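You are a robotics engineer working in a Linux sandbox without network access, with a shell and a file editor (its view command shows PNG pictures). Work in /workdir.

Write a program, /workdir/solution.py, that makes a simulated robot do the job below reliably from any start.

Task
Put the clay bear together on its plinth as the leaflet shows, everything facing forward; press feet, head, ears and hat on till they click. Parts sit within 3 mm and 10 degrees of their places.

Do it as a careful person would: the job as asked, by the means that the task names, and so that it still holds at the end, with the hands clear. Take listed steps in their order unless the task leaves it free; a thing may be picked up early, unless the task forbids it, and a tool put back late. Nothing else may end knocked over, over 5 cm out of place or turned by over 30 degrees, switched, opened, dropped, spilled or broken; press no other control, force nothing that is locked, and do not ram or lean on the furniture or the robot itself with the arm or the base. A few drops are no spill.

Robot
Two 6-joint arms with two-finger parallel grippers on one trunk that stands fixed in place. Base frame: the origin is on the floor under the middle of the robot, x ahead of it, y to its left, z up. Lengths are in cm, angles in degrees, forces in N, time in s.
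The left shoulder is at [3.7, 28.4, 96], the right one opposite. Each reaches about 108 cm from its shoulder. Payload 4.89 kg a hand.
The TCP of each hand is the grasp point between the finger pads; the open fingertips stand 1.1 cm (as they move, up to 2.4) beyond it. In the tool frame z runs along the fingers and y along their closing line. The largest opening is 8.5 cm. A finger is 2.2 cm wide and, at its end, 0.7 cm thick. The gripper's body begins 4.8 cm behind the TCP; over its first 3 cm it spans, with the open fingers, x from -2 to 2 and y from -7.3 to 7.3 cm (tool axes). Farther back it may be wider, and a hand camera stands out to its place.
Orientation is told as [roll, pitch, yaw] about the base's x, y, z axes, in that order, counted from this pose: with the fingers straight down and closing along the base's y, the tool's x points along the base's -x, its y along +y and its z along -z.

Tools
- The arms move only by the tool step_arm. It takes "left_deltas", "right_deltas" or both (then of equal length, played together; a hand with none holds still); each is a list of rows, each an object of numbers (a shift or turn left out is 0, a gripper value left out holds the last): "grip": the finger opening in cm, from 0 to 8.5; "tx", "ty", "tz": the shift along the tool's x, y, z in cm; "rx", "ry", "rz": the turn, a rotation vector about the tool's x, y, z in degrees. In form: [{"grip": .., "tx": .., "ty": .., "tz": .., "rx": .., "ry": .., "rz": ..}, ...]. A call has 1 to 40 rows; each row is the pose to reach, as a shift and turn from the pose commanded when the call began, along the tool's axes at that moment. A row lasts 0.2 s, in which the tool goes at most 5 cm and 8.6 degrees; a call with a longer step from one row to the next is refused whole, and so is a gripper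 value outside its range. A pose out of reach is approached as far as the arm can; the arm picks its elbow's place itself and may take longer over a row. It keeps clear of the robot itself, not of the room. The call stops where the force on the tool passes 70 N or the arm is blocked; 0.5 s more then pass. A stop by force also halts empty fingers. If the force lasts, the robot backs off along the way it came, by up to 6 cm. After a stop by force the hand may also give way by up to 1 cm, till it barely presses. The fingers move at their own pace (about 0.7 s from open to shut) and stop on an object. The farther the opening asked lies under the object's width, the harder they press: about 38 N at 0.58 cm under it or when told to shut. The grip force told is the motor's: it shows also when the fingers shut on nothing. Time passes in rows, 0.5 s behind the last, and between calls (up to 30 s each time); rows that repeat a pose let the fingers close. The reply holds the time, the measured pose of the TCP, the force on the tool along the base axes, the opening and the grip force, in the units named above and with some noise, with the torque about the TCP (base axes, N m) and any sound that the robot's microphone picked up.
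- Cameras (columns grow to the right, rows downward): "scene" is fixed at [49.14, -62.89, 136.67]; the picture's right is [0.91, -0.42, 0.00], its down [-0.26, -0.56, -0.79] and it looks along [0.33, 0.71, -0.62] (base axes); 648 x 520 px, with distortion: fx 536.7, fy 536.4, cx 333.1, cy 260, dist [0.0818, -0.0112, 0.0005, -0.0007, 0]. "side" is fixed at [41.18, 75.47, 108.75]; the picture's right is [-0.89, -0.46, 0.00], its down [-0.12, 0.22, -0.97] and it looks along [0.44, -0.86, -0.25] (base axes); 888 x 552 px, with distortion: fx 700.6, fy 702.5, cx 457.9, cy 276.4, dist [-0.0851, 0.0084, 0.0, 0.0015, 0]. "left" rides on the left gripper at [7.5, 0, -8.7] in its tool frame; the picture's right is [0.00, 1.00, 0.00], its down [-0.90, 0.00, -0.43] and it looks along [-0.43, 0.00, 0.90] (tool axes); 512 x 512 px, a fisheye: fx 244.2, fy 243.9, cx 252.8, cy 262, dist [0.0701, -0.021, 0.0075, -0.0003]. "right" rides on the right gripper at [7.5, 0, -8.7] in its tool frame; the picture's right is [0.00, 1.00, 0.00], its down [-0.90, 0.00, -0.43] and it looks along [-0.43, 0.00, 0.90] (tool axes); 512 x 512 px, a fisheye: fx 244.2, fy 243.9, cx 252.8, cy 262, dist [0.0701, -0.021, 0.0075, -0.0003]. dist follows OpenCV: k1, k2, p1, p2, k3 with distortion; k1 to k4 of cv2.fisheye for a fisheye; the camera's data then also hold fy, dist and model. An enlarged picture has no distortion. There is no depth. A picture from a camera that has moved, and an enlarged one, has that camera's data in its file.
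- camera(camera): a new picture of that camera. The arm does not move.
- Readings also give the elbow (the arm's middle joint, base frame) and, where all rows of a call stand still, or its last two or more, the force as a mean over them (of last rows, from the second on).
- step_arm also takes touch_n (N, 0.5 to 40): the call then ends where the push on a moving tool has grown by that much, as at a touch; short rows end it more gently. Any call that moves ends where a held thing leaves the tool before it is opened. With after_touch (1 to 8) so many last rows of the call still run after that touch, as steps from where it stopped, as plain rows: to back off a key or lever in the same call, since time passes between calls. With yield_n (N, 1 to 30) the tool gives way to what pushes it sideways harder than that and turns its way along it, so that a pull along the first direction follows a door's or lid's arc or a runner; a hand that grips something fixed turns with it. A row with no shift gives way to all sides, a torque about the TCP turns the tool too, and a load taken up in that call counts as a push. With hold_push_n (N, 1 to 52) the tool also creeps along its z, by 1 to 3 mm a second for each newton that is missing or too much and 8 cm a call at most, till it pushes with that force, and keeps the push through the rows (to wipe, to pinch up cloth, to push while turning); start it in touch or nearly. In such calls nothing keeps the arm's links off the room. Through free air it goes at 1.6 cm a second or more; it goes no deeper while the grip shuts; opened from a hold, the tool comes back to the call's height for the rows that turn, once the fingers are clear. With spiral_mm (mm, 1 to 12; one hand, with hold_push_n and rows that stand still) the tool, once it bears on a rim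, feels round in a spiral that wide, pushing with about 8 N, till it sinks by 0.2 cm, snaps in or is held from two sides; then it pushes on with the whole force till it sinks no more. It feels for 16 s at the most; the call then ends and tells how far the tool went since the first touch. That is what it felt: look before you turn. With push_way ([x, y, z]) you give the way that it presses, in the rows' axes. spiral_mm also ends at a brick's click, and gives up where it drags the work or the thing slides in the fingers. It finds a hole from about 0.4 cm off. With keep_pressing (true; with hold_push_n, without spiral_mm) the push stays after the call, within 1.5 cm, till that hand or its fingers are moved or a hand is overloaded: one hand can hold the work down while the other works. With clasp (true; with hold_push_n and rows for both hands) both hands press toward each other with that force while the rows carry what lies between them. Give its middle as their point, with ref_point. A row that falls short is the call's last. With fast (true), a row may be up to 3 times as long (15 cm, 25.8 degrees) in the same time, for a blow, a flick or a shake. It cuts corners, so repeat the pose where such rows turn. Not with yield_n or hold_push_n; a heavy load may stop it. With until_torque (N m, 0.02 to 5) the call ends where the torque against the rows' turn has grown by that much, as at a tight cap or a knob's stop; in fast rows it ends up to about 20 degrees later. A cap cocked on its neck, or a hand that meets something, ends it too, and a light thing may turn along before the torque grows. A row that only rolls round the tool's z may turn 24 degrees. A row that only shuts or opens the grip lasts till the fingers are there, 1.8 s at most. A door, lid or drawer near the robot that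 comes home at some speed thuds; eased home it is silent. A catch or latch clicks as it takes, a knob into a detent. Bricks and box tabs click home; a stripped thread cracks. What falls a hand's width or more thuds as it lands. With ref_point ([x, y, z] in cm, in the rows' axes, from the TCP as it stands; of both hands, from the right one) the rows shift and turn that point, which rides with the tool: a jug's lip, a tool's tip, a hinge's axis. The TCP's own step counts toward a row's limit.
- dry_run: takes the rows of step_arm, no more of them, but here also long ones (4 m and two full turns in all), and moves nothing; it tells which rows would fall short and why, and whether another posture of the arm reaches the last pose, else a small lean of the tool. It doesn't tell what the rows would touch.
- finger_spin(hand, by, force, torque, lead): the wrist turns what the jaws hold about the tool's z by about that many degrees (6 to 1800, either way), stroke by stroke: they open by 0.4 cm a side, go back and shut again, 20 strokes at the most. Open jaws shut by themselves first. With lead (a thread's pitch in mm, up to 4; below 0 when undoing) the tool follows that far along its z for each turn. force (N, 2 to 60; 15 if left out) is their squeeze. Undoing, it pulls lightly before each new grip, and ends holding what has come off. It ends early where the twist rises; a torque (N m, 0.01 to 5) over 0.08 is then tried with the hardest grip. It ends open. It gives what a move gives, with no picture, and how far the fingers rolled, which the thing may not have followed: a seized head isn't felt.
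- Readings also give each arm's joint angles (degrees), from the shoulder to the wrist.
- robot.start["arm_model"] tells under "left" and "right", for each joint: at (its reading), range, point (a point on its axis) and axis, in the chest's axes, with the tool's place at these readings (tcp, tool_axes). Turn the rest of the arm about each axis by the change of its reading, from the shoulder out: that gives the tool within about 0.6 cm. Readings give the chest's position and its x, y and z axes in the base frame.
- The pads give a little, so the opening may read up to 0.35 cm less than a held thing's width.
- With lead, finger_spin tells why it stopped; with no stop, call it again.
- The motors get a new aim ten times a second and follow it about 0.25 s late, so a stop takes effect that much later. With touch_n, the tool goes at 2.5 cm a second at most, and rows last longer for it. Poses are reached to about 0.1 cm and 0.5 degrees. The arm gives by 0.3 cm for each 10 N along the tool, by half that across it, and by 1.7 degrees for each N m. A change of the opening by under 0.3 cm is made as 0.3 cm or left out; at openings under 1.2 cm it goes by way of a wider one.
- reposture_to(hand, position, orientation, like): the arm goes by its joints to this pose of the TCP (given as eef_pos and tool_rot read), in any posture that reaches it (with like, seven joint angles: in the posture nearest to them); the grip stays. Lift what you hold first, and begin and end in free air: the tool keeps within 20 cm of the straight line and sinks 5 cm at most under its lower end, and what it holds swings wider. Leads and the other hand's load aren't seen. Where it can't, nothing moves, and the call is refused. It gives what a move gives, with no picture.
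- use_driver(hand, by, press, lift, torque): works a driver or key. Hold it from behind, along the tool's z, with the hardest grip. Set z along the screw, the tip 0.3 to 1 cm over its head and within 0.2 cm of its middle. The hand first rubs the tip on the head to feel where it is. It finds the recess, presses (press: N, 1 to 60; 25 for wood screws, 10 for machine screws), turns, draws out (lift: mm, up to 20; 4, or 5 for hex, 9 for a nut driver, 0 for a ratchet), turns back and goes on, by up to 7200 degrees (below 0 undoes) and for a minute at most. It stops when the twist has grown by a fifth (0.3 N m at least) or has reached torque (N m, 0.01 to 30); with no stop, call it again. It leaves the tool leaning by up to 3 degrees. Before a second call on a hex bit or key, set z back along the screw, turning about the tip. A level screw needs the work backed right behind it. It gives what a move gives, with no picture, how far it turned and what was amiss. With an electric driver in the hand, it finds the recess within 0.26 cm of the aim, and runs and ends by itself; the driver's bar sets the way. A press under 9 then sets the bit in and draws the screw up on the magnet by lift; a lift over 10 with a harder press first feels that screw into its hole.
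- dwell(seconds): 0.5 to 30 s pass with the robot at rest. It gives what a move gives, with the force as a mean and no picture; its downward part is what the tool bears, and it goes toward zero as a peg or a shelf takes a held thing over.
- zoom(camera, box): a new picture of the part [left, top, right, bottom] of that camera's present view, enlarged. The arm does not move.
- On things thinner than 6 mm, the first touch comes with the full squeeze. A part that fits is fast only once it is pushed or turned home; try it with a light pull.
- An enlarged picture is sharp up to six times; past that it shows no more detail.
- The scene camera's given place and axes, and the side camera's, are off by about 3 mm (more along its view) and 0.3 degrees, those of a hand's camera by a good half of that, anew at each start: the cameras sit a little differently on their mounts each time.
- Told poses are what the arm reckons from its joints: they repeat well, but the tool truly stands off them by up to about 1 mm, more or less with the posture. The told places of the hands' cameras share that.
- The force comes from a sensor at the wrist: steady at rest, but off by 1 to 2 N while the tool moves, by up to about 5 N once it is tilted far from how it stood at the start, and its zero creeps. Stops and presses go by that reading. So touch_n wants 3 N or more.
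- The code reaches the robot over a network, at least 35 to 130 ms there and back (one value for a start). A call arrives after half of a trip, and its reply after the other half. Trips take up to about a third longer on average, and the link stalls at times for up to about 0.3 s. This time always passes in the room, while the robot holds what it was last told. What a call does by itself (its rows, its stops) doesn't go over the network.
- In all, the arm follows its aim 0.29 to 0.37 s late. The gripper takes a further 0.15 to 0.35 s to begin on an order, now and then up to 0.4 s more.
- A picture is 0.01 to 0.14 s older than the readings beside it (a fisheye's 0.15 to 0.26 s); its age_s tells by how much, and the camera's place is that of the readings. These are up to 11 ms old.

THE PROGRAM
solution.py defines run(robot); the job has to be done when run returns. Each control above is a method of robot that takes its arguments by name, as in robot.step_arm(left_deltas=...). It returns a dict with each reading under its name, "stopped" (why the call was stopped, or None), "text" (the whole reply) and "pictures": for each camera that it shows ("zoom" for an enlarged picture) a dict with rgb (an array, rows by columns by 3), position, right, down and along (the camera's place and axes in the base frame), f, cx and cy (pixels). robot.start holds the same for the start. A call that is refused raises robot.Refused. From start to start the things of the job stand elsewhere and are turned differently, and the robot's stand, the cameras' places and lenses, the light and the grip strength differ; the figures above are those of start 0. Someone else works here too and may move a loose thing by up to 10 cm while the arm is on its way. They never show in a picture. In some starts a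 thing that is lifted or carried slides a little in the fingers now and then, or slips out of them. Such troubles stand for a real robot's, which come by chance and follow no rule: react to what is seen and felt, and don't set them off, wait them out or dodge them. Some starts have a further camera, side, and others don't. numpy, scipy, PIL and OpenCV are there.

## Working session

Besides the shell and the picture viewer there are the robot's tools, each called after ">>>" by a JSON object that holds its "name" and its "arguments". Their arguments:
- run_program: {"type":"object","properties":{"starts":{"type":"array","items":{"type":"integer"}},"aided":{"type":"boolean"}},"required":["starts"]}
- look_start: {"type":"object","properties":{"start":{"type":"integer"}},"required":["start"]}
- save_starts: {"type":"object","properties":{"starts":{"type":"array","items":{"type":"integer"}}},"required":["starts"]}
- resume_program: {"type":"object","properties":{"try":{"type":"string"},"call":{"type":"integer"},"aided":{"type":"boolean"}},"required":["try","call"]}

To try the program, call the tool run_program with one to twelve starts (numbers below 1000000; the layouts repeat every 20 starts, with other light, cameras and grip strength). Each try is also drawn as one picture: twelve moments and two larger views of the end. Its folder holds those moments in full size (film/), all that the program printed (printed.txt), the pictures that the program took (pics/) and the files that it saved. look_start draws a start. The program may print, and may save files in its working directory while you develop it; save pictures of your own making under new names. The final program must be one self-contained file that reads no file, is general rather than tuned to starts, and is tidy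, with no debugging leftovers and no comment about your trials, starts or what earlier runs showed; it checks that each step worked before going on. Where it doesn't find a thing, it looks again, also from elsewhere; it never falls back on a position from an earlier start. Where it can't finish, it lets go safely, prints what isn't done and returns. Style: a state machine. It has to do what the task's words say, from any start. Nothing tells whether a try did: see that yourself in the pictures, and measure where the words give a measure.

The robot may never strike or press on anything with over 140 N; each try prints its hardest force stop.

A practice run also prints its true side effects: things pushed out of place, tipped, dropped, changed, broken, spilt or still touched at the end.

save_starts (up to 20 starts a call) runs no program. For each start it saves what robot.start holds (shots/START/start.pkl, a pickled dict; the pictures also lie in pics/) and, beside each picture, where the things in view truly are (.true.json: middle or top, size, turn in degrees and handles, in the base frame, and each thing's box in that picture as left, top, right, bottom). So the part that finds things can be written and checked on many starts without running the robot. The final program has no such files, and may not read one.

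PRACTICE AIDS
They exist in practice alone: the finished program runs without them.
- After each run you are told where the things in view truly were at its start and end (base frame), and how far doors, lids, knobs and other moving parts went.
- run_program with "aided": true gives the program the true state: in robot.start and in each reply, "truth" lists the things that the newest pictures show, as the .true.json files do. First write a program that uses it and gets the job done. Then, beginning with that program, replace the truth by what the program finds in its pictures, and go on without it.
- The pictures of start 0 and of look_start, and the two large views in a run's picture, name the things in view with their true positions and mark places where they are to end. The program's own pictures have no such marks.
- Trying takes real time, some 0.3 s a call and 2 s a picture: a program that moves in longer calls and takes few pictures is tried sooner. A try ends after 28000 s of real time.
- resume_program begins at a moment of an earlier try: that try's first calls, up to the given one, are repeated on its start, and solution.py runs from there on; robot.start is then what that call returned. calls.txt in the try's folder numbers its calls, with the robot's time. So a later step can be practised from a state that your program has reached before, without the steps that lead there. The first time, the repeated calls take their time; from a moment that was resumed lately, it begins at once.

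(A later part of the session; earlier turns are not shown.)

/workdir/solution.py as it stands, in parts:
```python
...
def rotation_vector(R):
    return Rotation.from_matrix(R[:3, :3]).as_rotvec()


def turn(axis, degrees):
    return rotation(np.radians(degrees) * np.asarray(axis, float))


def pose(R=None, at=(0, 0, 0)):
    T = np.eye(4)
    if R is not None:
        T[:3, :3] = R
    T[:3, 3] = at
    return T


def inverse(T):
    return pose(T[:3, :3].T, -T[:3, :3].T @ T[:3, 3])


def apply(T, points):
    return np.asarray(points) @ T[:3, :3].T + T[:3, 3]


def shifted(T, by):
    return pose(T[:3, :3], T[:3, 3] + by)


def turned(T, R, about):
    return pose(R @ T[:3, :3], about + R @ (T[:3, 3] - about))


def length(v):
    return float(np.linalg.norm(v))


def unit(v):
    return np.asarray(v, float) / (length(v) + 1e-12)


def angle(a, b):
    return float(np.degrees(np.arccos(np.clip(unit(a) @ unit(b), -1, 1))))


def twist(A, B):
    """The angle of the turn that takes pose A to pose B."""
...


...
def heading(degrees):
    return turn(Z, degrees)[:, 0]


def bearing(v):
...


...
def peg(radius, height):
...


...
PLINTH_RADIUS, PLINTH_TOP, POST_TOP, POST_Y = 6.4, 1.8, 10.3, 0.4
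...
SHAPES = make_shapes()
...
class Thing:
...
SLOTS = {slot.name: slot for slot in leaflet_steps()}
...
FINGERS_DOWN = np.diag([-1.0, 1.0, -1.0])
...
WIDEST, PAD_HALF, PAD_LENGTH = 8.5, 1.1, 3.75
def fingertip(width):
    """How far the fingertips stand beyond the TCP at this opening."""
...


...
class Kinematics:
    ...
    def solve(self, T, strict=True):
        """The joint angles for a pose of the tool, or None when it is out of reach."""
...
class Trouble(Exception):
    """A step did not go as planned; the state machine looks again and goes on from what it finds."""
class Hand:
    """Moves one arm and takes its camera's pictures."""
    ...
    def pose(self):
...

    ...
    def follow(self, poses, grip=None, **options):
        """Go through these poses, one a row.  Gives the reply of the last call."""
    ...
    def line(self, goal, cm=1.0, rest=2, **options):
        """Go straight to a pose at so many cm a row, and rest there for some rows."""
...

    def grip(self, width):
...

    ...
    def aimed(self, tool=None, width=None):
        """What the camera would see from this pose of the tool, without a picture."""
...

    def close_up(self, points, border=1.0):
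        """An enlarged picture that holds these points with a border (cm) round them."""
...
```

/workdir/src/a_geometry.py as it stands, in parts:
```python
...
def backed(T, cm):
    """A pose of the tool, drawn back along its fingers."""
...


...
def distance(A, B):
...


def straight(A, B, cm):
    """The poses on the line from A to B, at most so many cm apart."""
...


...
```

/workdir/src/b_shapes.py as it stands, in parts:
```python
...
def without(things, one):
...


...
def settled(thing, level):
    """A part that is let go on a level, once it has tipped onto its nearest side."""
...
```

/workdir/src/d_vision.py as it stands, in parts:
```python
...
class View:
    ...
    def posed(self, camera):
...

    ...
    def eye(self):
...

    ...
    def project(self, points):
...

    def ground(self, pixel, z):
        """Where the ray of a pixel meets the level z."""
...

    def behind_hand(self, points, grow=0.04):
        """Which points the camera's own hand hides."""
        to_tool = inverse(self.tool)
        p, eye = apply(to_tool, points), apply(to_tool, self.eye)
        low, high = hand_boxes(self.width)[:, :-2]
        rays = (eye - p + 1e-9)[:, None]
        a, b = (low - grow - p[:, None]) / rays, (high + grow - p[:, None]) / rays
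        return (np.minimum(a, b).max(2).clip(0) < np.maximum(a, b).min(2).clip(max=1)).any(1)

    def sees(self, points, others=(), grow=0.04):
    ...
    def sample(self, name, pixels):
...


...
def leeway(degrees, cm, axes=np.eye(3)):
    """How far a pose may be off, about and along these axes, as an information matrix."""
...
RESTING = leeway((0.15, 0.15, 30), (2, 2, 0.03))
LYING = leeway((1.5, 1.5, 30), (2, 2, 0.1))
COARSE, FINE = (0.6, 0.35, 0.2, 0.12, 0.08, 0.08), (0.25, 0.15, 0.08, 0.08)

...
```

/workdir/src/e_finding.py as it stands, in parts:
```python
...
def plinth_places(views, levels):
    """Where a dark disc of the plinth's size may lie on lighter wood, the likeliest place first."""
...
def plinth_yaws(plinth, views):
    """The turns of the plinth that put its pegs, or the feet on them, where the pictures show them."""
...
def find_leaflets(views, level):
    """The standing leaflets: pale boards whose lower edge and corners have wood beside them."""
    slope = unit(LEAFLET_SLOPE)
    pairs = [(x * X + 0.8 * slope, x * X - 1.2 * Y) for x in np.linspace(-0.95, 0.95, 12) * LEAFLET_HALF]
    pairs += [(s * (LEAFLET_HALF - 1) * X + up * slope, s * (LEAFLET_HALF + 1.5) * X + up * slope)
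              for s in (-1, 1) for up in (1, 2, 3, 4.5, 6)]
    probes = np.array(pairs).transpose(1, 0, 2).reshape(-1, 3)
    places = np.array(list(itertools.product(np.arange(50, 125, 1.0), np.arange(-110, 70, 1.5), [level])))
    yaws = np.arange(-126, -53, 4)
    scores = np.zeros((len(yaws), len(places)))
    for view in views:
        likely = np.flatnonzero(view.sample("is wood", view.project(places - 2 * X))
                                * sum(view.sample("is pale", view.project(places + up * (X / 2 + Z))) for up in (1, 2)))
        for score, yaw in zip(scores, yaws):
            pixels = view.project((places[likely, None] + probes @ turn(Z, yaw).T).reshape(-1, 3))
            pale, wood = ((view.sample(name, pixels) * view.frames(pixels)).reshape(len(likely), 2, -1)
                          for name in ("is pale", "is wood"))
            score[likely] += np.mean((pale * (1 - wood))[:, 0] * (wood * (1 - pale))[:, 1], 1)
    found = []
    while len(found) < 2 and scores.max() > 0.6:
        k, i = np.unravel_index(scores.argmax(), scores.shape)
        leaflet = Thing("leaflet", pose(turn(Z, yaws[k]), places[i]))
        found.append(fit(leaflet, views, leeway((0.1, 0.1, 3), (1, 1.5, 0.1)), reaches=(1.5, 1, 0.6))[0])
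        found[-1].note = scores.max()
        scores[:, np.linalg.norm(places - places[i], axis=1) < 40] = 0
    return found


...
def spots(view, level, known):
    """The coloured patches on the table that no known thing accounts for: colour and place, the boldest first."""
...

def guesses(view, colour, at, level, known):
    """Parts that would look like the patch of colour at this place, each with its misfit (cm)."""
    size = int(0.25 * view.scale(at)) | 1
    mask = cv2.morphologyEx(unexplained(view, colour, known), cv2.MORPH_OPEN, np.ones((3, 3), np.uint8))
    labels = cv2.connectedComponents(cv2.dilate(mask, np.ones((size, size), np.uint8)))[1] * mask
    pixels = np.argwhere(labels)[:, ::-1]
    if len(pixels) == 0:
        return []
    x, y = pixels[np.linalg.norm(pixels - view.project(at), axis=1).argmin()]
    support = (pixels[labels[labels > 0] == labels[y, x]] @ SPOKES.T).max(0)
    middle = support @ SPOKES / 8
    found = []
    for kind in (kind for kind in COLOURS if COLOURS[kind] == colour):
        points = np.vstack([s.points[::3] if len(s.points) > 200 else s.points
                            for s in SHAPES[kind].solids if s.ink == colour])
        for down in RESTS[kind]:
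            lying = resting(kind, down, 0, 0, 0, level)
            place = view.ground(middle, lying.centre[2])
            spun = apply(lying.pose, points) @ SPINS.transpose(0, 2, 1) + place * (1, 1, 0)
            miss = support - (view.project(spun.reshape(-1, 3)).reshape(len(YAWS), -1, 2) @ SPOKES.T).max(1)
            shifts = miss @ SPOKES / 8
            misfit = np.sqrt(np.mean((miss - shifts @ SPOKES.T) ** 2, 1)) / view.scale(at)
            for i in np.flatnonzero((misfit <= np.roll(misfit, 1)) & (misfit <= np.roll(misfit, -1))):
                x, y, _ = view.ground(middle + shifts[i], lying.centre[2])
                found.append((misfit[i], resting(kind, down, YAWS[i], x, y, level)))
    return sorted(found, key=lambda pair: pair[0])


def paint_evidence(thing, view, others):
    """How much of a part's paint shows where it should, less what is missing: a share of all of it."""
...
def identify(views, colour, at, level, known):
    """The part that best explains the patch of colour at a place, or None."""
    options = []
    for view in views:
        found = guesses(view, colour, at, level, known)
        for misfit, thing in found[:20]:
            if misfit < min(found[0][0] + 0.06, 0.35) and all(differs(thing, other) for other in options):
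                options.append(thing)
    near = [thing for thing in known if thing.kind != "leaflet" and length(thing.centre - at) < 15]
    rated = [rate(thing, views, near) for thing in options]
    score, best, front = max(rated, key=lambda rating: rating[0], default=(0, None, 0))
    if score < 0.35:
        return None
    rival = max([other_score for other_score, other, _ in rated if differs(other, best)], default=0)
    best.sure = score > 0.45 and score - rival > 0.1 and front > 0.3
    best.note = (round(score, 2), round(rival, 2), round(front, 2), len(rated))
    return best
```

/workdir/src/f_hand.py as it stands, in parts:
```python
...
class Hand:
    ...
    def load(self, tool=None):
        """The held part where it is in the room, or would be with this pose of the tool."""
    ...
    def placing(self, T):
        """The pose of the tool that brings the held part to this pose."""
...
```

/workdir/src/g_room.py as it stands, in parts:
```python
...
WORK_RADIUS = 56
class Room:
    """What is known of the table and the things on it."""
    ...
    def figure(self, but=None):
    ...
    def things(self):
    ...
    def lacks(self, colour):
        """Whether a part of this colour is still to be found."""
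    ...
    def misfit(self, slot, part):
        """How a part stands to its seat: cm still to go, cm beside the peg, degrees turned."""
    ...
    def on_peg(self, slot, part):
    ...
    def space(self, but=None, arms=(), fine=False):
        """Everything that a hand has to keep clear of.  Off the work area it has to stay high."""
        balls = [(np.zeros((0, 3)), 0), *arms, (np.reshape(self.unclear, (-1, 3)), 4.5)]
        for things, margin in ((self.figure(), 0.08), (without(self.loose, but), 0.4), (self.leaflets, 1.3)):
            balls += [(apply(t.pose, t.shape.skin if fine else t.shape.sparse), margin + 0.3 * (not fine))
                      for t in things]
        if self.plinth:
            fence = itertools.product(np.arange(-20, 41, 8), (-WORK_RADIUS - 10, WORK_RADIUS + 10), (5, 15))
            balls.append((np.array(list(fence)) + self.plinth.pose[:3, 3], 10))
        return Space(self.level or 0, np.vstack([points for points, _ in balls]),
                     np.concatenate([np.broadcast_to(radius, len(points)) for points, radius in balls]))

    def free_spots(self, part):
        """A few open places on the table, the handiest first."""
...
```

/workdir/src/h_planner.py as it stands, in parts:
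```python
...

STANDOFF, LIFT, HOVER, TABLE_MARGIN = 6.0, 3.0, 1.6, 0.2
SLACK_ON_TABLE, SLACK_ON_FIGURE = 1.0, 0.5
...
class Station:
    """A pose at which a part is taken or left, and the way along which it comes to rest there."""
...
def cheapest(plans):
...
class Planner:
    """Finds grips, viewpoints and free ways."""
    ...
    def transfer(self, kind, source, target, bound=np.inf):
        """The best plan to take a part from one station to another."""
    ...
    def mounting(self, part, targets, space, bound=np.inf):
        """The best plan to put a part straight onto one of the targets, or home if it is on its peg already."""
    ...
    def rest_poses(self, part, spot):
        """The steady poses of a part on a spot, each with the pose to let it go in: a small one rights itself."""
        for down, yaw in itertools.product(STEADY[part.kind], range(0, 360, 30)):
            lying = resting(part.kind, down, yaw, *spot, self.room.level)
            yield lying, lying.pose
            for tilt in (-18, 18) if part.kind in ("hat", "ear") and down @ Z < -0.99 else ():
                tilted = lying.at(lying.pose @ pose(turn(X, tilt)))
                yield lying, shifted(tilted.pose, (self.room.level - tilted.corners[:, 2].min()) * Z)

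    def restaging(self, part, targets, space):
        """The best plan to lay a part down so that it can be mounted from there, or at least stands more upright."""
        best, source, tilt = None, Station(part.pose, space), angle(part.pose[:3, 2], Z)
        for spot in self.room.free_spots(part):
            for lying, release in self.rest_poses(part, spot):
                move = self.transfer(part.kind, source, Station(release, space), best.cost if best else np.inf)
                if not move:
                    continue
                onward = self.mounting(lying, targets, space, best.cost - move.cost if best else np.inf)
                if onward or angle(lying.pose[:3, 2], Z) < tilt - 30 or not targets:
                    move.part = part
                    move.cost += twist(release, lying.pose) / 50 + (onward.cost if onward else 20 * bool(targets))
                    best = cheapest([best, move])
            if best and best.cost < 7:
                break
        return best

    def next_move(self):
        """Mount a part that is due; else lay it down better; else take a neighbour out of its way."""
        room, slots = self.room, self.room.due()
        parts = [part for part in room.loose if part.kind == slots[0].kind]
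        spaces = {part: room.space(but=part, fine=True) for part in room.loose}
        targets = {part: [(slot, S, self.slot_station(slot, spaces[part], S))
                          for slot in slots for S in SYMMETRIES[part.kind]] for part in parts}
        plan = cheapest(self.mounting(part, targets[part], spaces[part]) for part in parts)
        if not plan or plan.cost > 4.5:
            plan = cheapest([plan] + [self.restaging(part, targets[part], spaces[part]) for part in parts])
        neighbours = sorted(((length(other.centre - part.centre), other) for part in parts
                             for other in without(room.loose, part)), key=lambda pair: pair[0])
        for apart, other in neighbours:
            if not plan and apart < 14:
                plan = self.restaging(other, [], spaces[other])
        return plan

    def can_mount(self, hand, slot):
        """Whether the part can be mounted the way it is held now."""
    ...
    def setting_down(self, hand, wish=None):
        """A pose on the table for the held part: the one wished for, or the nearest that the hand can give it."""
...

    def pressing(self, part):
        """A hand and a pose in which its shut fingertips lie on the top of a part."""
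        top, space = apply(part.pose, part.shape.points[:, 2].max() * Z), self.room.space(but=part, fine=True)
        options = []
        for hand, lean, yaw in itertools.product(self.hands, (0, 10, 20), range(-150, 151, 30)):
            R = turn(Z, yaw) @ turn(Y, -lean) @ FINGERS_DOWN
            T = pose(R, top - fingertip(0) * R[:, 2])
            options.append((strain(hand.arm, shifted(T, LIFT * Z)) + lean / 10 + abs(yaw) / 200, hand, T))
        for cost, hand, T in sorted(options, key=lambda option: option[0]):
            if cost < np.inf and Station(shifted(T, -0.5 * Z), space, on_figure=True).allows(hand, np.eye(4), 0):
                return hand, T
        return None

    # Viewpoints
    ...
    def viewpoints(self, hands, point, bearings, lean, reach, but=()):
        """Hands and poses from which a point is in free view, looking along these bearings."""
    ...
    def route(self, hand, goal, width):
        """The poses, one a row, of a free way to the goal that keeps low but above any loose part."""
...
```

```bash
cd /workdir && python3 - <<'EOF'
p='src/h_planner.py'; s=open(p).read()
s=s.replace("for tilt in (-18, 18)","for tilt in (-24, 24)").replace("6.0, 3.0, 1.6, 0.2","6.0, 3.0, 1.6, 0.15")
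old=s[s.index('    def restaging('):s.index('    def next_move(')]
new='''    def restaging(self, part, targets, space):
        """The best plan to lay a part down so that it can be mounted from there, or at least lies handier."""
        best, source = None, Station(part.pose, space)
        for spot in self.room.free_spots(part):
            for lying, release in self.rest_poses(part, spot):
                move = self.transfer(part.kind, source, Station(release, space), best.cost if best else np.inf)
                if move:
                    onward = self.mounting(lying, targets, space, best.cost - move.cost if best else np.inf)
                    move.part = part
                    move.cost += onward.cost if onward else 20 + angle(lying.pose[:3, 2], Z) / 15 + self.random.random()
                    best = cheapest([best, move])
            if best and (best.cost < 7 or not targets):
                break
        return best

'''
s=s.replace(old,new)
open(p,'w').write(s)
p='src/e_finding.py'; s=open(p).read()
s=s.replace("        found[-1].note = scores.max()\n","").replace("    best.note = (round(score, 2), round(rival, 2), round(front, 2), len(rated))\n","")
s=s.replace('''def guesses(view''','''def lies_there(thing, views, others):
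    """Whether the views show a part's colour wherever they should."""
    solid = thing.shape.solids[0]
    points = apply(thing.pose, solid.centre + 0.5 * (solid.points - solid.centre))
    shares = []
    for view in views:
        pixels = view.project(points[view.sees(points, others)])
        if len(pixels) > len(points) / 3:
            shares.append(1 - view.sample("is wood", pixels).mean())
    return min(shares, default=1) > 0.6


def guesses(view''')
s=s.rstrip('\n')+'\n\n\n'
open(p,'w').write(s)
EOF
cat > src/i_job.py <<'EOF'
# ---------------------------------------------------------- the state machine

State = Enum("State", "SURVEY EXAMINE CALIBRATE CHOOSE APPROACH GRASP ALIGN INSERT SEAT PRESS RELEASE INSPECT "
                      "TAMP SET_DOWN REVIEW RECOVER FINISH DONE")

# Where the hands look over the table from: ahead of the chest, out to the side, turned, leaning.
LOOKOUTS = ((62, 20, 0, 22), (52, 24, -15, 28), (72, 24, -25, 12), (60, 36, 0, 22), (46, 18, 0, 10))
MOST_TROUBLES, MOST_STEPS = 16, 420
TOLERANCE_CM, TOLERANCE_DEGREES = 0.3, 10
ENTERED = 0.35


def search_pattern(spacing):
    """A honeycomb of points round the origin, the nearest first."""
    points = [(i + j / 2, j * 0.866) for i in range(-2, 3) for j in range(-2, 3) if abs(i + j) <= 2]
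    return spacing * np.array(sorted(points, key=lambda point: (round(np.hypot(*point), 1), -abs(point[0]))))


@dataclass
class Doubt:
    """A patch of colour whose part is not yet made out for sure."""
    colour: str
    at: np.ndarray
    views: list
    guess: Thing = None
    looks: int = 0


class Job:
    """Each state is a method that does one step, checks it, and gives the next state."""

    def __init__(self, robot):
        readings = dict(robot.start)
        self.robot, self.room = robot, Room()
        self.hands = [Hand(robot, side, readings) for side in ("left", "right")]
        self.planner = Planner(self.room, self.hands)
        self.plan = None
        self.doubts = []
        self.clicked = set()  # the slots whose parts were heard to click
        self.setbacks = self.troubles = self.aims = self.reviews = 0

    def run(self):
        state = State.SURVEY
        for step in itertools.count():
            if state is State.DONE:
                return
            try:
                state = getattr(self, state.name.lower())()
            except (Trouble, self.robot.Refused) as trouble:
                print(f"{state.name.lower()}: {trouble}")
                self.troubles, self.setbacks = self.troubles + 1, self.setbacks + 1
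                state = State.DONE if state is State.FINISH else State.RECOVER
            if (self.troubles > MOST_TROUBLES or step > MOST_STEPS) and state is not State.DONE:
                state = State.FINISH

    # Moving and looking

    def travel(self, hand, goal, width=None, then=()):
        """Take a hand by a free way to a pose, and on through further poses."""
        way = self.planner.route(hand, goal, hand.width if width is None else width)
        if way is None:
            raise Trouble(f"no free way for the {hand.side} hand")
        stopped = hand.follow(way + list(then), grip=None if hand.held else width)
        self.check_hold(hand)
        if stopped:
            raise Trouble(stopped)

    def check_hold(self, hand):
        if hand.held and (not hand.pinches or abs(hand.width - self.plan.width) > 0.6):
            kind, hand.held = hand.held.kind, None
            raise Trouble(f"the {kind} has slipped")

    def make_room_for(self, hand):
        other = self.planner.other(hand)
        if distance(other.pose, other.rest) > 2:
            self.travel(other, other.rest, WIDEST)

    def look_from(self, hands, point, bearings, lean, reach, but=()):
        """Bring one of the hands to where it sees a point.  Gives that hand, or None."""
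        for hand, T in self.planner.viewpoints(hands, point, bearings, lean, reach, but):
            self.make_room_for(hand)
            self.travel(hand, T, WIDEST)
            return hand
        return None

    def fit_figure(self, at, views, degrees, cm, reaches=COARSE, others=()):
        """The plinth, with what is on it, fitted to the views from this place and turn on the table."""
        room = self.room
        start = pose(turn(Z, bearing(at[:3, 0])), (at[0, 3], at[1, 3], room.level or at[2, 3]))
        riders = [Thing(SLOTS[name].kind, start @ T) for name, T in room.mounted.items()]
        prior = leeway((0.1, 0.1, degrees), (cm, cm, 0.04 if room.level else cm))
        return fit(Thing("plinth", start), views, prior, others, reaches, riders)

    def find_figure(self, wides):
        """Find the plinth in the hands' present views, whether it has been moved or not."""
        room, found = self.room, []
        levels = [room.level] if room.level else self.robot.start["chest position"][2] + np.arange(-40, -4, 2)
        for place in plinth_places(wides, levels):
            plinth, _ = fit(Thing("plinth", pose(None, place)), wides,
                            leeway(0.1, (2, 2, 0.05 if room.level else 2)), reaches=(1.5, 1, 0.5, 0.3))
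            views = [hand.close_up(plinth.corners) for hand in self.hands
                     if hand.aimed().sees(apply(plinth.pose, plinth.shape.sparse)).mean() > 0.4]
            yaws = ([bearing(room.plinth.pose[:3, 0])] if room.plinth else []) + plinth_yaws(plinth, views)
            for rank, yaw in enumerate(yaws if views else []):
                fitted, agreement = self.fit_figure(pose(turn(Z, yaw), plinth.pose[:3, 3]), views, 5, 0.5)
                found.append((agreement - 0.02 * rank, fitted))
            if max((score for score, _ in found), default=0) > 0.35:
                room.plinth = max(found, key=lambda pair: pair[0])[1]
                room.level = room.level or room.plinth.pose[2, 3]
                room.ground.append(room.plinth.pose[:3, 3])
                return
        raise Trouble("the plinth is not in sight")

    def track(self, views, name, degrees):
        """Bring the figure's pose, and that of one part of it, up to date.  Gives whether it is still there."""
        room = self.room
        plinth, agreement = self.fit_figure(room.plinth.pose, views, degrees, 0.3, others=room.loose)
        if agreement < 0.25 or distance(plinth.pose, room.plinth.pose) > 1:
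            return False
        room.plinth = plinth
        if name != "plinth":
            part, agreement = fit(room.part(name), views, leeway((0.4, 0.4, 2), 0.05), room.figure(but=name), FINE)
            room.mounted[name] = inverse(plinth.pose) @ part.pose
        return agreement > 0.25

    def feel_hold(self, hand, view):
        """See how the part sits in the fingers, as it may have slid.  Gives how far that was."""
        expected, view.held = hand.load(), []
        axes, others = hand.pose[:3, :3], self.room.near(expected.centre)
        prior = leeway((1, 8, 1), (0.3, 0.05, 0.3), axes)
        seen, agreement = fit(expected, [view], prior, others)
        for x, z, swing in itertools.product((0, -0.6, 0.6), (0, -0.6, 0.6), (0, -25, 25)):
            if agreement < 0.35:
                guess = turned(shifted(expected.pose, axes @ (x, 0, z)), turn(axes[:, 1], swing), expected.centre)
                seen, agreement = max((seen, agreement), fit(expected.at(guess), [view], prior, others),
                                      key=lambda pair: pair[1])
        if agreement < 0.25:
            raise Trouble(f"the {expected.kind} is not to be made out in the fingers")
        slid = length(seen.centre - expected.centre) + twist(seen.pose, expected.pose) / 20
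        if slid > 0.22:
            hand.held = seen.at(inverse(hand.pose) @ seen.pose)
        view.held = [hand.load()]
        return slid

    def level_at(self, at):
        on_plinth = length((at - self.room.plinth.pose[:3, 3])[:2]) < PLINTH_RADIUS - 0.5
        return self.room.level + PLINTH_TOP * on_plinth

    def make_out(self, doubt):
        """Settle what a patch of colour is, as far as its views allow.  Gives whether that is sure."""
        room = self.room
        room.loose = without(room.loose, doubt.guess)
        doubt.guess = identify(doubt.views[-3:], doubt.colour, doubt.at, self.level_at(doubt.at), room.things())
        if doubt.guess:
            doubt.at = doubt.guess.centre
            room.loose.append(doubt.guess)
            room.ground.append(doubt.at)
        return bool(doubt.guess and doubt.guess.sure)

    # Getting to know the table

    def survey(self):
        """Look over the table with both hands: find the figure, the leaflets and the loose parts."""
        room = self.room
        ahead, out, yaw, lean = LOOKOUTS[max(0, self.setbacks - 1) % len(LOOKOUTS)]
        for hand in sorted(self.hands, key=lambda hand: -distance(hand.pose, hand.rest)):
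            R = turn(Z, yaw * hand.outward) @ turn(Y, -lean) @ FINGERS_DOWN
            self.travel(hand, pose(R, np.add(self.robot.start["chest position"], (ahead, out * hand.outward, 10))),
                        WIDEST)
        wides = [hand.wide() for hand in self.hands]
        self.find_figure(wides)
        room.leaflets = find_leaflets(wides, room.level) or room.leaflets
        room.loose = [thing for thing in room.loose
                      if thing.sure and lies_there(thing, wides, room.near(thing.centre, thing))]
        self.doubts, tried = [], []
        for wide in wides:
            while spot := next((spot for spot in spots(wide, room.level, room.things()) if room.lacks(spot[0])
                                and length(spot[1] - room.plinth.centre) < WORK_RADIUS
                                and all(length(spot[1] - at) > 2.5 for at in tried)), None):
                colour, at = spot
                tried.append(at)
                doubt = Doubt(colour, at, [hand.close_up(at[None], 4.5) for hand in self.hands
                                           if hand.aimed().shows_well(at)])
                if not self.make_out(doubt):
                    self.doubts.append(doubt)
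        return State.EXAMINE

    def examine(self):
        """Look from close by at a part that is not made out for sure, toward its front or back."""
        room = self.room
        self.doubts = [doubt for doubt in self.doubts if doubt.guess or room.lacks(doubt.colour)
                       and all(length((thing.centre - doubt.at)[:2]) > 2.5 for thing in room.loose)]
        room.unclear = [doubt.at for doubt in self.doubts if not doubt.guess and doubt.colour != "yellow"]
        if not self.doubts:
            return State.CALIBRATE
        doubt = max(self.doubts, key=lambda doubt: doubt.guess is not None)
        front = doubt.guess.pose[:3, 1] if doubt.guess else X
        seen_along = [(doubt.at - view.eye)[:2] for view in doubt.views]
        bearings = sorted(range(-110, 111, 20), key=lambda b: abs(b) / 300 - abs(heading(b) @ front)
                          + sum(angle(heading(b)[:2], along) < 25 for along in seen_along[2:]))
        hands = sorted(self.hands, key=lambda hand: -hand.outward * doubt.at[1])
        hand = self.look_from(hands, doubt.at, bearings, 35 if doubt.looks != 1 else 10, 23)
        doubt.looks += 1
        if hand:
            doubt.views.append(hand.close_up(doubt.at[None], 4.5))
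        if self.make_out(doubt) or doubt.looks > (2 if doubt.guess else 0):
            self.doubts = without(self.doubts, doubt)
        return State.EXAMINE

    def calibrate(self):
        """Learn how each camera sits on its hand from three views of the plinth."""
        room = self.room
        for hand in sorted(self.hands, key=lambda hand: -distance(hand.pose, hand.rest)):
            if hand.calibrated:
                continue
            views = []
            for yaw, lean, reach in ((0, 10, 20), (-70, 30, 24), (40, 35, 27)):
                bearings = [share * yaw * hand.outward for share in (1, 0.7, 0.4)]
                if self.look_from([hand], room.plinth.centre, bearings, lean, reach):
                    views.append(hand.close_up(room.plinth.corners))
            yaw = next(iter(plinth_yaws(room.plinth, views)), 0)
            plinth, mount = calibrate(room.plinth.at(room.plinth.pose @ pose(turn(Z, yaw))), views, hand.mount)
            if len(views) < 2 or min(fit(plinth, [view.posed(view.told @ mount)], RESTING, room.loose, FINE)[1]
                                     for view in views) < 0.3:
                raise Trouble("the views of the plinth disagree")
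            level = plinth.pose[2, 3]
            room.level = (level + room.level) / 2 if any(hand.calibrated for hand in self.hands) else level
            room.plinth, hand.mount, hand.calibrated = plinth, mount, True
            room.loose = [settled(thing, self.level_at(thing.centre)) for thing in room.loose]
        return State.CHOOSE

    # Taking a part

    def choose(self):
        """Plan the leaflet's next step."""
        due = self.room.due()
        if not due:
            return State.REVIEW
        if not any(part.kind == due[0].kind for part in self.room.loose):
            raise Trouble(f"no {due[0].kind} in sight")
        self.planner.caprice = 0.5 * max(0, self.setbacks - 1)
        self.plan = self.planner.next_move()
        if not self.plan:
            self.room.loose = [part for part in self.room.loose if part.kind != due[0].kind]
            raise Trouble(f"no way to take the {due[0].kind}")
        return State.APPROACH

    def approach(self):
        """Stop short of the part and see exactly how it lies."""
        room, plan = self.room, self.plan
        hand, part = plan.hand, plan.part
        engaged = plan.slot and room.on_peg(plan.slot, part)
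        self.make_room_for(hand)
        self.travel(hand, backed(part.pose @ plan.grasp, STANDOFF),
                    plan.width + (SLACK_ON_FIGURE if engaged else SLACK_ON_TABLE))
        view, others = hand.close_up(part.corners, 1.5), room.near(part.centre, part)
        seen, agreement = fit(part, [view], LYING if engaged else RESTING, others)
        if agreement < 0.4:
            seen, agreement = fit(part, [view], ASKEW, others, (1.0,) + COARSE)
        if agreement < 0.35 or paint_evidence(seen, view, others) < -0.2:
            room.loose = without(room.loose, part)
            raise Trouble(f"the {part.kind} is no longer as it lay")
        changed = length(seen.centre - part.centre) > 0.6 or twist(seen.pose, part.pose) > 10
        part.pose = seen.pose
        return State.CHOOSE if changed else State.GRASP

    def grasp(self):
        """Go down to the part, shut the fingers on it, and see how it sits between them."""
        room, plan = self.room, self.plan
        hand, part = plan.hand, plan.part
        T = part.pose @ plan.grasp
        room.loose = without(room.loose, part)
        hand.follow(straight(hand.pose, backed(T, 2.5), 1) + straight(backed(T, 2.5), T, 0.3) + [T] * 2, touch_n=4)
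        if distance(hand.pose, T) > 0.3:
            raise Trouble(f"something is in the fingers' way to the {part.kind}")
        hand.grip(0)
        if not hand.pinches or abs(hand.width - plan.width) > 0.4:
            raise Trouble(f"the fingers did not shut on the {part.kind}")
        seen, agreement = fit(part, [hand.close_up(part.corners)], RESTING, room.near(part.centre))
        held = (seen if agreement > 0.25 else part).pose @ inverse(plan.symmetry if plan.slot else np.eye(4))
        hand.held, hand.clicked, self.aims = part.at(inverse(hand.pose) @ held), False, 0
        if plan.slot and room.on_peg(plan.slot, part):
            return State.SEAT
        hand.line(shifted(hand.pose, LIFT * Z))
        self.check_hold(hand)
        return State.ALIGN if plan.slot else State.SET_DOWN

    # Putting it on

    def entry(self, gap):
        """The pose of the tool that holds the part this far before the tip of its peg."""
        slot = self.plan.slot
        return shifted(self.plan.hand.placing(self.room.seat(slot)), -(slot.travel + gap) * self.room.way(slot))

    def depth(self):
        """How far the held part is on its peg."""
        return self.plan.slot.travel - self.room.misfit(self.plan.slot, self.plan.hand.load())[0]

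    def look_at_joint(self):
        """A picture of the held part and the figure."""
        hand = self.plan.hand
        return hand.close_up(np.vstack([hand.load().corners, self.room.part(self.plan.slot.parent).corners]))

    def align(self):
        """Sight the peg past the held part, then bring the part to just before it and look again."""
        room, hand, slot = self.room, self.plan.hand, self.plan.slot
        self.aims += 1
        sighting = self.planner.sighting(hand, slot) if self.aims < 6 and self.planner.can_mount(hand, slot) else None
        if sighting is None:
            return State.SET_DOWN
        self.travel(hand, sighting)
        far = self.look_at_joint()
        slid = self.feel_hold(hand, far)
        if not self.track([far], slot.parent, 2):
            self.find_figure([each.wide() for each in self.hands])
            return State.ALIGN
        if slid > 0.5:
            return State.ALIGN
        hover = self.entry(0.4)
        self.travel(hand, self.entry(HOVER), then=straight(self.entry(HOVER), hover, 0.4) + [hover] * 2)
        near = self.look_at_joint()
        if self.feel_hold(hand, near) > 0.5 or not self.track([far, near], slot.parent, 0.05):
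            hand.line(self.entry(HOVER))
            return State.ALIGN
        return State.INSERT

    def insert(self):
        """Feel for the peg with light pecks round the place that was seen."""
        room, hand, slot = self.room, self.plan.hand, self.plan.slot
        sideways = slot.way @ Z > -0.5
        for a, b in search_pattern(0.2 if slot.travel > 1 and not sideways else 0.14)[:7 if self.aims < 2 else 19]:
            way, across = room.way(slot), unit(np.cross(room.way(slot), hand.load().centre - hand.aimed().eye))
            before = shifted(self.entry(0.3), a * np.cross(across, way) + b * across)
            goal = shifted(before, (0.9 if sideways else 1.4) * way)
            hand.line(before, 0.3)
            hand.follow(straight(before, goal, 0.13) + [goal], touch_n=4 if sideways else 7)
            self.check_hold(hand)
            if sideways and not self.track([self.look_at_joint()], slot.parent, 1):
                break
            if self.depth() > ENTERED:
                return State.SEAT
        hand.line(shifted(hand.pose, -(HOVER + max(0, self.depth())) * room.way(slot)), 0.5)
        return State.ALIGN

    def seat(self):
        """Slide the part along its peg till it meets its seat."""
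        hand, slot = self.plan.hand, self.plan.slot
        way, to_go = self.room.way(slot), slot.travel - self.depth()
        sideways = slot.way @ Z > -0.5
        if to_go > 0.2 or sideways:
            close = shifted(hand.pose, max(0, to_go - 0.7) * way)
            goal = shifted(hand.pose, (to_go + (0.12 if sideways else 0.6)) * way)
            hand.follow(straight(hand.pose, close, 0.4) + straight(close, goal, 0.13) + [goal] * 2,
                        touch_n=4 if sideways else 7)
        return State.PRESS if slot.clicks and slot.travel - self.depth() < 0.35 else State.RELEASE

    def push_to_click(self, hand, way):
        """Push harder and harder till there is a click."""
        for force in (18, 26, 34):
            if not hand.clicked:
                hand.line(shifted(hand.pose, (0.5 + 0.06 * force) * way), 0.12, touch_n=force)

    def press(self):
        self.push_to_click(self.plan.hand, self.room.way(self.plan.slot))
        return State.RELEASE

    def let_go(self, hand, slack):
        """Open the fingers a little and draw them back.  Gives the part where it was let go."""
        part, hand.held = hand.load(), None
        hand.grip(hand.width + slack)
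        hand.line(backed(hand.pose, STANDOFF), 0.5, touch_n=8)
        return part

    def release(self):
        room, hand, slot = self.room, self.plan.hand, self.plan.slot
        part = self.let_go(hand, SLACK_ON_FIGURE)
        (self.clicked.add if hand.clicked else self.clicked.discard)(slot.name)
        room.mounted[slot.name] = inverse(room.plinth.pose) @ (room.seat(slot) if hand.clicked else part.pose)
        return State.INSPECT

    def measure(self, slot, views):
        """A mounted part as the views show it, or None if it is not there."""
        room = self.room
        starts = [room.part(slot.name), Thing(slot.kind, room.seat(slot))]
        prior = leeway(4, (0.05, 0.05, 0.15) if slot.way @ Z else 0.15)
        part, agreement = max((fit(start, views, prior, room.figure(but=slot.name)) for start in starts),
                              key=lambda pair: pair[1])
        return part if agreement > 0.25 else None

    def judge(self, slot, part):
        """Keep a part as mounted if it sits right; else it counts as loose again.  Gives whether it sits right."""
        room = self.room
        to_go, beside, turned_by = room.misfit(slot, part) if part else (np.inf,) * 3
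        if np.hypot(to_go, beside) < 0.8 * TOLERANCE_CM and turned_by < 0.7 * TOLERANCE_DEGREES:
            room.mounted[slot.name] = inverse(room.plinth.pose) @ part.pose
            return True
        del room.mounted[slot.name]
        if not part or not room.on_peg(slot, part):
            raise Trouble(f"the {slot.name} is not on its peg")
        print(f"the {slot.name} is {10 * to_go:.1f} mm short and {turned_by:.0f} degrees off")
        part.sure, self.setbacks = True, self.setbacks + 1
        room.loose.append(part)
        return False

    def inspect(self):
        """See whether the part that was just let go sits where it should."""
        room, hand, slot = self.room, self.plan.hand, self.plan.slot
        view = hand.close_up(np.vstack([room.part(slot.name).corners, room.part(slot.parent).corners]))
        self.track([view], slot.parent, 0.3)
        if self.judge(slot, self.measure(slot, [view])):
            if slot.clicks and slot.name not in self.clicked:
                return State.TAMP
            print(f"the {slot.name} is on")
            self.setbacks = 0
        return State.CHOOSE

    def tamp(self):
        """Press from above, with shut fingers, on a part that has not clicked in the grip."""
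        slot = self.plan.slot
        part = self.room.part(slot.name)
        hand, T = self.planner.pressing(part, self.room.space(but=slot.name, fine=True))
        if hand:
            self.make_room_for(hand)
            self.travel(hand, shifted(T, LIFT * Z), 0)
            hand.clicked = False
            hand.line(shifted(T, -0.8 * Z), 0.2, touch_n=5)
            self.push_to_click(hand, -Z)
            hand.line(shifted(T, LIFT * Z))
        if not hand or not hand.clicked:
            del self.room.mounted[slot.name]
            part.sure = True
            self.room.loose.append(part)
            raise Trouble(f"the {slot.name} has not clicked")
        self.clicked.add(slot.name)
        print(f"the {slot.name} is on")
        return State.CHOOSE

    def set_down(self):
        """Lay the held part on the table."""
        room, plan = self.room, self.plan
        hand = plan.hand
        self.feel_hold(hand, hand.close_up(hand.load().corners))
        goal = self.planner.setting_down(hand, None if plan.slot else plan.goal)
        if goal is None:
            raise Trouble(f"no place for the {hand.held.kind}")
        self.lower(hand, hand.placing(goal))
        part = settled(self.let_go(hand, SLACK_ON_TABLE), room.level)
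        room.loose.append(part)
        self.setbacks += bool(plan.slot)
        return State.CHOOSE

    def lower(self, hand, T):
        """Bring the hand over a pose and down till it, or what it holds, meets the table."""
        self.travel(hand, shifted(T, LIFT * Z))
        above = shifted(T, 0.8 * Z)
        hand.follow(straight(hand.pose, above, 0.5) + straight(above, shifted(T, -0.1 * Z), 0.13)
                    + [shifted(T, -0.1 * Z)] * 2, touch_n=3)

    # The end, and mishaps

    def review(self):
        """Look at the whole figure from two sides and measure every part."""
        room, views = self.room, []
        for hand in sorted(self.hands, key=lambda hand: -distance(hand.pose, hand.rest)):
            bearings = [-yaw * hand.outward for yaw in (35, 20, 50, 0)]
            if self.look_from([hand], room.part("collar").centre, bearings, 45, 27, but=SHAPES):
                views.append(hand.close_up(np.vstack([thing.corners for thing in room.figure()])))
        if not self.track(views, "plinth", 2):
            raise Trouble("the figure has been moved")
        self.reviews += 1
        parts = {slot: self.measure(slot, views) for slot in SLOTS.values()}
        right = [self.judge(slot, part) for slot, part in parts.items()]
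        return State.FINISH if all(right) or self.reviews > 3 else State.CHOOSE

    def free(self, hand):
        """Leave a hand empty and drawn back, with what it held on the table if there is a way there."""
        if hand.held and hand.pinches:
            try:
                goal = self.planner.setting_down(hand)
                if goal is not None:
                    self.lower(hand, hand.placing(goal))
            except Trouble:
                hand.line(shifted(hand.pose, (self.room.level - hand.pose[2, 3]) * Z), 0.4, touch_n=4)
        hand.held = None
        if distance(hand.pose, hand.rest) > 2 and hand.width < WIDEST - 0.3:
            hand.grip(hand.width + SLACK_ON_TABLE)
            if hand.arm.solve(backed(hand.pose, 4)) is not None:
                hand.line(backed(hand.pose, 4), 0.5, touch_n=8)

    def recover(self):
        for hand in self.hands:
            self.free(hand)
        return State.SURVEY

    def finish(self):
        """Say what is not done, if anything, and take the hands away."""
        missing = [name for name in SLOTS if name not in self.room.mounted]
        print("Not done: " + ", ".join(missing) if missing else "The bear is put together.")
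        for hand in sorted(self.hands, key=lambda hand: -distance(hand.pose, hand.rest)):
            if missing:
                self.free(hand)
            self.travel(hand, hand.rest, WIDEST)
        return State.DONE


def run(robot):
    Job(robot).run()
EOF
python3 - <<'EOF'
p='/workdir/src/d_vision.py'; s=open(p).read()
s=s.replace('''    def behind_hand(''','''    def shows_well(self, point):
        """Whether an enlarged picture of this point is worth taking."""
        return self.sees(point[None])[0] and angle(point - self.eye, self.camera[:3, 2]) < 52 \\
            and length(point - self.eye) < 72

    def behind_hand(''')
s=s.replace('''COARSE, FINE =''','''ASKEW = leeway((10, 10, 30), (2, 2, 0.2))
COARSE, FINE =''')
open(p,'w').write(s)
p='/workdir/src/h_planner.py'; s=open(p).read()
s=s.replace('''    def pressing(self, part):
        """A hand and a pose in which its shut fingertips lie on the top of a part."""
        top, space = apply(part.pose, part.shape.points[:, 2].max() * Z), self.room.space(but=part, fine=True)
''','''    def pressing(self, part, space):
        """A hand and a pose in which its shut fingertips lie on the top of a part."""
        top = apply(part.pose, part.shape.points[:, 2].max() * Z)
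''').replace('''                return hand, T
        return None
''','''                return hand, T
        return None, None
''').replace("Station(shifted(T, -0.5 * Z), space,","Station(shifted(T, -0.15 * Z), space,")
open(p,'w').write(s)
p='/workdir/src/g_room.py'; s=open(p).read()
s=s.replace("((self.figure(), 0.08), (without(self.loose, but), 0.4), (self.leaflets, 1.3))","((self.figure(but), 0.08), (without(self.loose, but), 0.4), (self.leaflets, 1.3))")
s=s.replace('''"""Everything that a hand has to keep clear of.  Off the work area it has to stay high."""''','''"""What a hand has to keep clear of, but for one loose part or slot.  Off the work area it stays high."""''')
open(p,'w').write(s)
EOF
cat > dev/log.py <<'EOF'


# ===== development logging only
import pickle, time, traceback, sys
_LOG = dict(views=[], fits=[], n=0, t0=time.time())
def _show(T): return f"{np.round(T[:3,3],2).tolist()} r{np.round(np.degrees(rotation_vector(T)),1).tolist()}"
def _vid(view):
    for i, (rgb, _) in enumerate(_LOG['views']):
        if rgb is view.rgb: return i
    return -1
_view = Hand.view
def _hview(self, picture):
    v = _view(self, picture); d = {k: x for k, x in v.__dict__.items() if k not in ('cache', 'rgb', 'held')}
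    d['held'] = [(t.kind, t.pose) for t in v.held]; d['side'] = self.side; d['state'] = _LOG.get('state'); d['png'] = cv2.imencode('.jpg', v.rgb[:, :, ::-1], [1, 97, cv2.IMWRITE_JPEG_SAMPLING_FACTOR, cv2.IMWRITE_JPEG_SAMPLING_FACTOR_444])[1]
    _LOG['views'].append((v.rgb, d)); return v
Hand.view = _hview
_fit = fit
def fit(thing, views, prior, others=(), reaches=COARSE, riders=()):
    f, a = _fit(thing, views, prior, others, reaches, riders); who = sys._getframe(1).f_code.co_name
    if who not in ('rate', '<listcomp>'):
        who2 = sys._getframe(2).f_code.co_name; ids = [_vid(v) for v in views]; P = lambda L: [(t.kind, t.pose) for t in L]
        _LOG['fits'].append(dict(who=who, kind=thing.kind, start=thing.pose, end=f.pose, a=a, views=ids, cams=[v.camera for v in views], held=[P(v.held) for v in views], prior=prior, others=P(others), riders=P(riders), reaches=reaches))
        d = f.centre - thing.centre; r = np.degrees(rotation_vector(f.pose @ inverse(thing.pose)))
        if who == 'feel_hold': A = views[0].tool[:3, :3]; d, r = d @ A, r @ A
        print(f"    fit#{len(_LOG['fits'])-1} {who} {thing.kind} v{ids} a={a:.2f} d={np.round(d,2).tolist()} r={np.round(r,1).tolist()} at {np.round(f.pose[:3,3],2).tolist()} yaw {bearing(f.pose[:3,0]):.1f}")
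    return f, a
_identify = identify
def identify(views, colour, at, level, known):
    t = _identify(views, colour, at, level, known)
    print(f"    identify {colour} {np.round(at,1).tolist()} v{[_vid(v) for v in views]} ->", t and (t.kind, bool(t.sure), np.round(t.centre, 1).tolist(), np.round(-t.pose[2, :3], 1).tolist(), round(bearing(t.pose[:3, 0])))); return t
_send = Hand.send
def _hsend(self, rows, **o):
    out = _send(self, rows, **o); r = self.readings; _LOG['n'] += 1
    want = None
    print(f"    {self.side[0]} {len(rows)} rows {o or ''} t={r['t']} p={r[self.side+'_eef_pos']} F={r[self.side+'_wrist_force']} w={self.width} sq={r[self.side+'_finger_force']}", (out or '')[:75], _LOG.pop('extra', '')); return out
Hand.send = _hsend
class _Spy:
    def __init__(s, r): s._r = r
    def __getattr__(s, k): return getattr(s._r, k)
    def step_arm(s, **k):
        r = s._r.step_arm(**k)
        e = {a: str(b)[:110] for a, b in r.items() if a not in ('text', 'pictures', 'truth', 'stopped', 't', 'stops so far') and not a.startswith(('left_', 'right_', 'chest', 'stopped in'))}
        if e: _LOG['extra'] = e
        return r
_depth = Job.depth
def _jdepth(self):
    d = _depth(self); m = self.room.misfit(self.plan.slot, self.plan.hand.load())
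    if sys._getframe(1).f_code.co_name in ('insert', 'seat'): print(f"      depth {d:.2f} to_go {m[0]:.2f} beside {m[1]:.2f} turned {m[2]:.1f}")
    return d
Job.depth = _jdepth
_judge = Job.judge
def _jjudge(self, slot, part):
    print('      judge', slot.name, part and np.round(self.room.misfit(slot, part), 2).tolist()); return _judge(self, slot, part)
Job.judge = _jjudge
def _wrap(name):
    f = getattr(Job, name)
    def g(self):
        _LOG['state'] = name; print(f"[{name}] real {time.time()-_LOG['t0']:.0f}s"); out = f(self); p = self.plan
        if name == 'choose' and out is State.APPROACH:
            G = p.part.pose @ p.grasp
            print(f"  PLAN {p.slot.name if p.slot else 'restage '+p.part.kind} {p.hand.side} from {np.round(p.part.centre,1).tolist()} cost {p.cost:.1f} w {p.width} lean {angle(G[:3,2],-Z):.0f}/{angle((p.goal@p.grasp)[:3,2],-Z):.0f} tip {np.round(apply(p.grasp,fingertip(p.width)*Z),2).tolist()}")
        if name == 'calibrate': print('  level', round(self.room.level, 3), [_show(h.mount) for h in self.hands])
        return out
    setattr(Job, name, g)
for _s in State:
    if _s is not State.DONE: _wrap(_s.name.lower())
def run(robot):
    job = Job(_Spy(robot))
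    try: job.run()
    except Exception: traceback.print_exc(file=sys.stdout)
    pickle.dump(([d for _, d in _LOG['views']], _LOG['fits']), open('log.pkl', 'wb'))
    print('END troubles', job.troubles, 'mounted', len(job.room.mounted), 'real', round(time.time() - _LOG['t0']))
EOF
cat > dev/build.sh <<'EOF'
#!/bin/bash
# build.sh [final]
cd /workdir
cat src/[a-z]_*.py > solution.py
[ "$1" = final ] || cat dev/log.py >> solution.py
[ -n "$1" ] && [ "$1" != final ] && cat "$1" >> solution.py
python3 -c "import ast;ast.parse(open('solution.py').read())" && wc -l solution.py
EOF
chmod +x dev/build.sh; dev/build.sh; python3 -c "
import time; t=time.time(); import solution; print(time.time()-t)"; python3 -m pyflakes solution.py 2>&1 | head
```

```text
2109 solution.py
0.9259200096130371
python3.13: No module named pyflakes
```

>>> {"name": "run_program", "arguments": {"starts": [1]}}

```text
start 1: the program ran to its end; ended at 669 s after 414 calls; force stops 0; side effects: none; picture: runs/008_start1/film.png
truly, at the start (base frame, cm): bear body middle [57.1, 15.8, 76.3], turned -59.0 degrees; bear arm middle [66.5, 25.9, 75.5], turned -74.0 degrees; bear arm middle [79.3, 4.1, 75.5], turned -55.0 degrees; bow collar middle [49.2, -1.3, 74.0], turned 64.0 degrees; bear foot middle [53.0, -18.7, 74.5], turned -121.0 degrees; bear foot middle [47.0, 7.3, 74.5], turned -110.0 degrees; bear head middle [73.8, -29.0, 76.1], turned -147.0 degrees; bear ear middle [67.8, 7.2, 74.2], turned -69.0 degrees; bear ear middle [65.1, -20.1, 74.2], turned 52.0 degrees; party hat middle [51.4, -9.3, 74.2], turned 150.0 degrees; heart blank middle [54.7, -47.0, 73.9], turned -90.0 degrees; anvil pad middle [66.3, -51.0, 74.1], turned -90.0 degrees; bear blank middle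 [54.9, -55.0, 73.9], turned -90.0 degrees; star blank middle [55.0, -63.0, 73.9], turned -90.0 degrees; round plinth middle [66.8, -4.0, 78.7], turned -90.0 degrees; die plate middle [77.8, -62.5, 74.2], turned -90.0 degrees
truly, at the end (base frame, cm): bear body middle [67.3, -4.4, 78.1], turned -91.0 degrees; bear arm middle [75.1, 12.5, 75.5], turned 90.0 degrees; bear arm middle [57.0, 5.9, 75.5], turned -92.0 degrees; bow collar middle [49.2, -1.3, 74.0], turned 64.0 degrees; bear foot middle [62.9, -6.5, 76.3], turned -91.0 degrees; bear foot middle [63.0, -2.1, 76.3], turned -89.0 degrees; bear head middle [73.8, -29.0, 76.1], turned -147.0 degrees; bear ear middle [67.8, 7.2, 74.2], turned -69.0 degrees; bear ear middle [65.1, -20.1, 74.2], turned 52.0 degrees; party hat middle [51.4, -9.3, 74.2], turned 150.0 degrees; heart blank middle [54.7, -47.0, 73.9], turned -90.0 degrees; bear blank middle [54.9, -55.0, 73.9], turned -90.0 degrees; star blank middle [55.0, -63.0, 73.9], turned -90.0 degrees; anvil pad middle [66.3, -51.0, 74.1], turned -90.0 degrees
t the tool's z of": '[160.0, -190.0]'}
    fit#382 find_figure plinth v[187, 188] a=0.42 d=[0.85, 0.37, -0.35] r=[-0.3, 0.1, -0.0] at [66.84, -4.66, 73.02] yaw -0.0
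    fit#383 fit_figure plinth v[189, 190] a=0.22 d=[0.09, 0.05, -0.32] r=[-0.2, 0.2, -1.4] at [66.91, -4.63, 73.06] yaw -90.9
    fit#384 fit_figure plinth v[189, 190] a=0.09 d=[0.28, 0.11, -0.32] r=[-0.3, -0.2, 6.7] at [67.14, -4.56, 73.05] yaw -91.3
    fit#385 fit_figure plinth v[189, 190] a=0.12 d=[0.37, 0.13, -0.3] r=[-0.4, -0.2, 1.2] at [67.23, -4.56, 73.08] yaw 87.2
    fit#386 fit_figure plinth v[189, 190] a=0.20 d=[0.38, 0.2, -0.28] r=[-0.2, 0.4, -3.4] at [67.18, -4.47, 73.09] yaw -89.4
    fit#387 fit_figure plinth v[189, 190] a=0.12 d=[0.01, 0.07, -0.29] r=[-0.5, -0.1, 2.6] at [66.86, -4.63, 73.08] yaw -107.4
    fit#388 fit_figure plinth v[189, 190] a=0.06 d=[0.2, 0.04, -0.34] r=[-0.2, 0.1, -2.5] at [67.03, -4.63, 73.04] yaw -76.5
    fit#389 fit_figure plinth v[189, 190] a=0.10 d=[0.39, 0.08, -0.34] r=[-0.3, -0.1, -2.5] at [67.24, -4.6, 73.04] yaw 71.5
    fit#390 find_figure plinth v[187, 188] a=0.00 d=[0.0, 0.0, 0.0] r=[0.0, 0.0, 0.0] at [74.0, -32.0, 73.38] yaw 0.0
    fit#391 fit_figure plinth v[191, 192] a=0.02 d=[-0.07, 0.25, 0.02] r=[0.1, 0.2, 1.8] at [73.92, -31.75, 73.39] yaw -87.6
    fit#392 fit_figure plinth v[191, 192] a=0.02 d=[-0.05, -0.01, -0.13] r=[0.0, -0.0, -1.0] at [73.95, -32.01, 73.25] yaw 159.0
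    fit#393 fit_figure plinth v[191, 192] a=0.00 d=[0.0, 0.0, 0.0] r=[0.0, 0.0, 0.0] at [74.0, -32.0, 73.38] yaw 148.0
    fit#394 fit_figure plinth v[191, 192] a=0.02 d=[0.06, 0.04, -0.0] r=[-0.0, 0.0, 2.4] at [74.06, -31.96, 73.37] yaw 174.4
    fit#395 fit_figure plinth v[191, 192] a=0.03 d=[-0.02, 0.01, 0.04] r=[0.0, -0.2, -0.1] at [74.0, -31.99, 73.42] yaw -168.1
    fit#396 fit_figure plinth v[191, 192] a=0.02 d=[0.04, -0.14, 0.04] r=[0.2, -0.0, -1.4] at [74.04, -32.13, 73.42] yaw -157.4
    fit#397 fit_figure plinth v[191, 192] a=0.00 d=[0.0, 0.0, 0.0] r=[0.0, 0.0, 0.0] at [74.0, -32.0, 73.38] yaw 112.0
survey: the plinth is not in sight
[finish] real 725s
Not done: left arm, right arm, collar, head, left ear, right ear, hat
    l 14 rows  t=665.9 p=[44.07, 42.0, 107.98] F=[0.1, -0.5, -1.5] w=8.51 sq=0.1  {"left joints allow a turn about the tool's z of": '[110.0, -230.0]'}
    r 14 rows  t=669.4 p=[43.82, -42.01, 107.92] F=[-0.2, -0.5, -0.5] w=8.51 sq=0.1  {"right joints allow a turn about the tool's z of": '[230.0, -110.0]'}
END troubles 17 mounted 3 real 732
```

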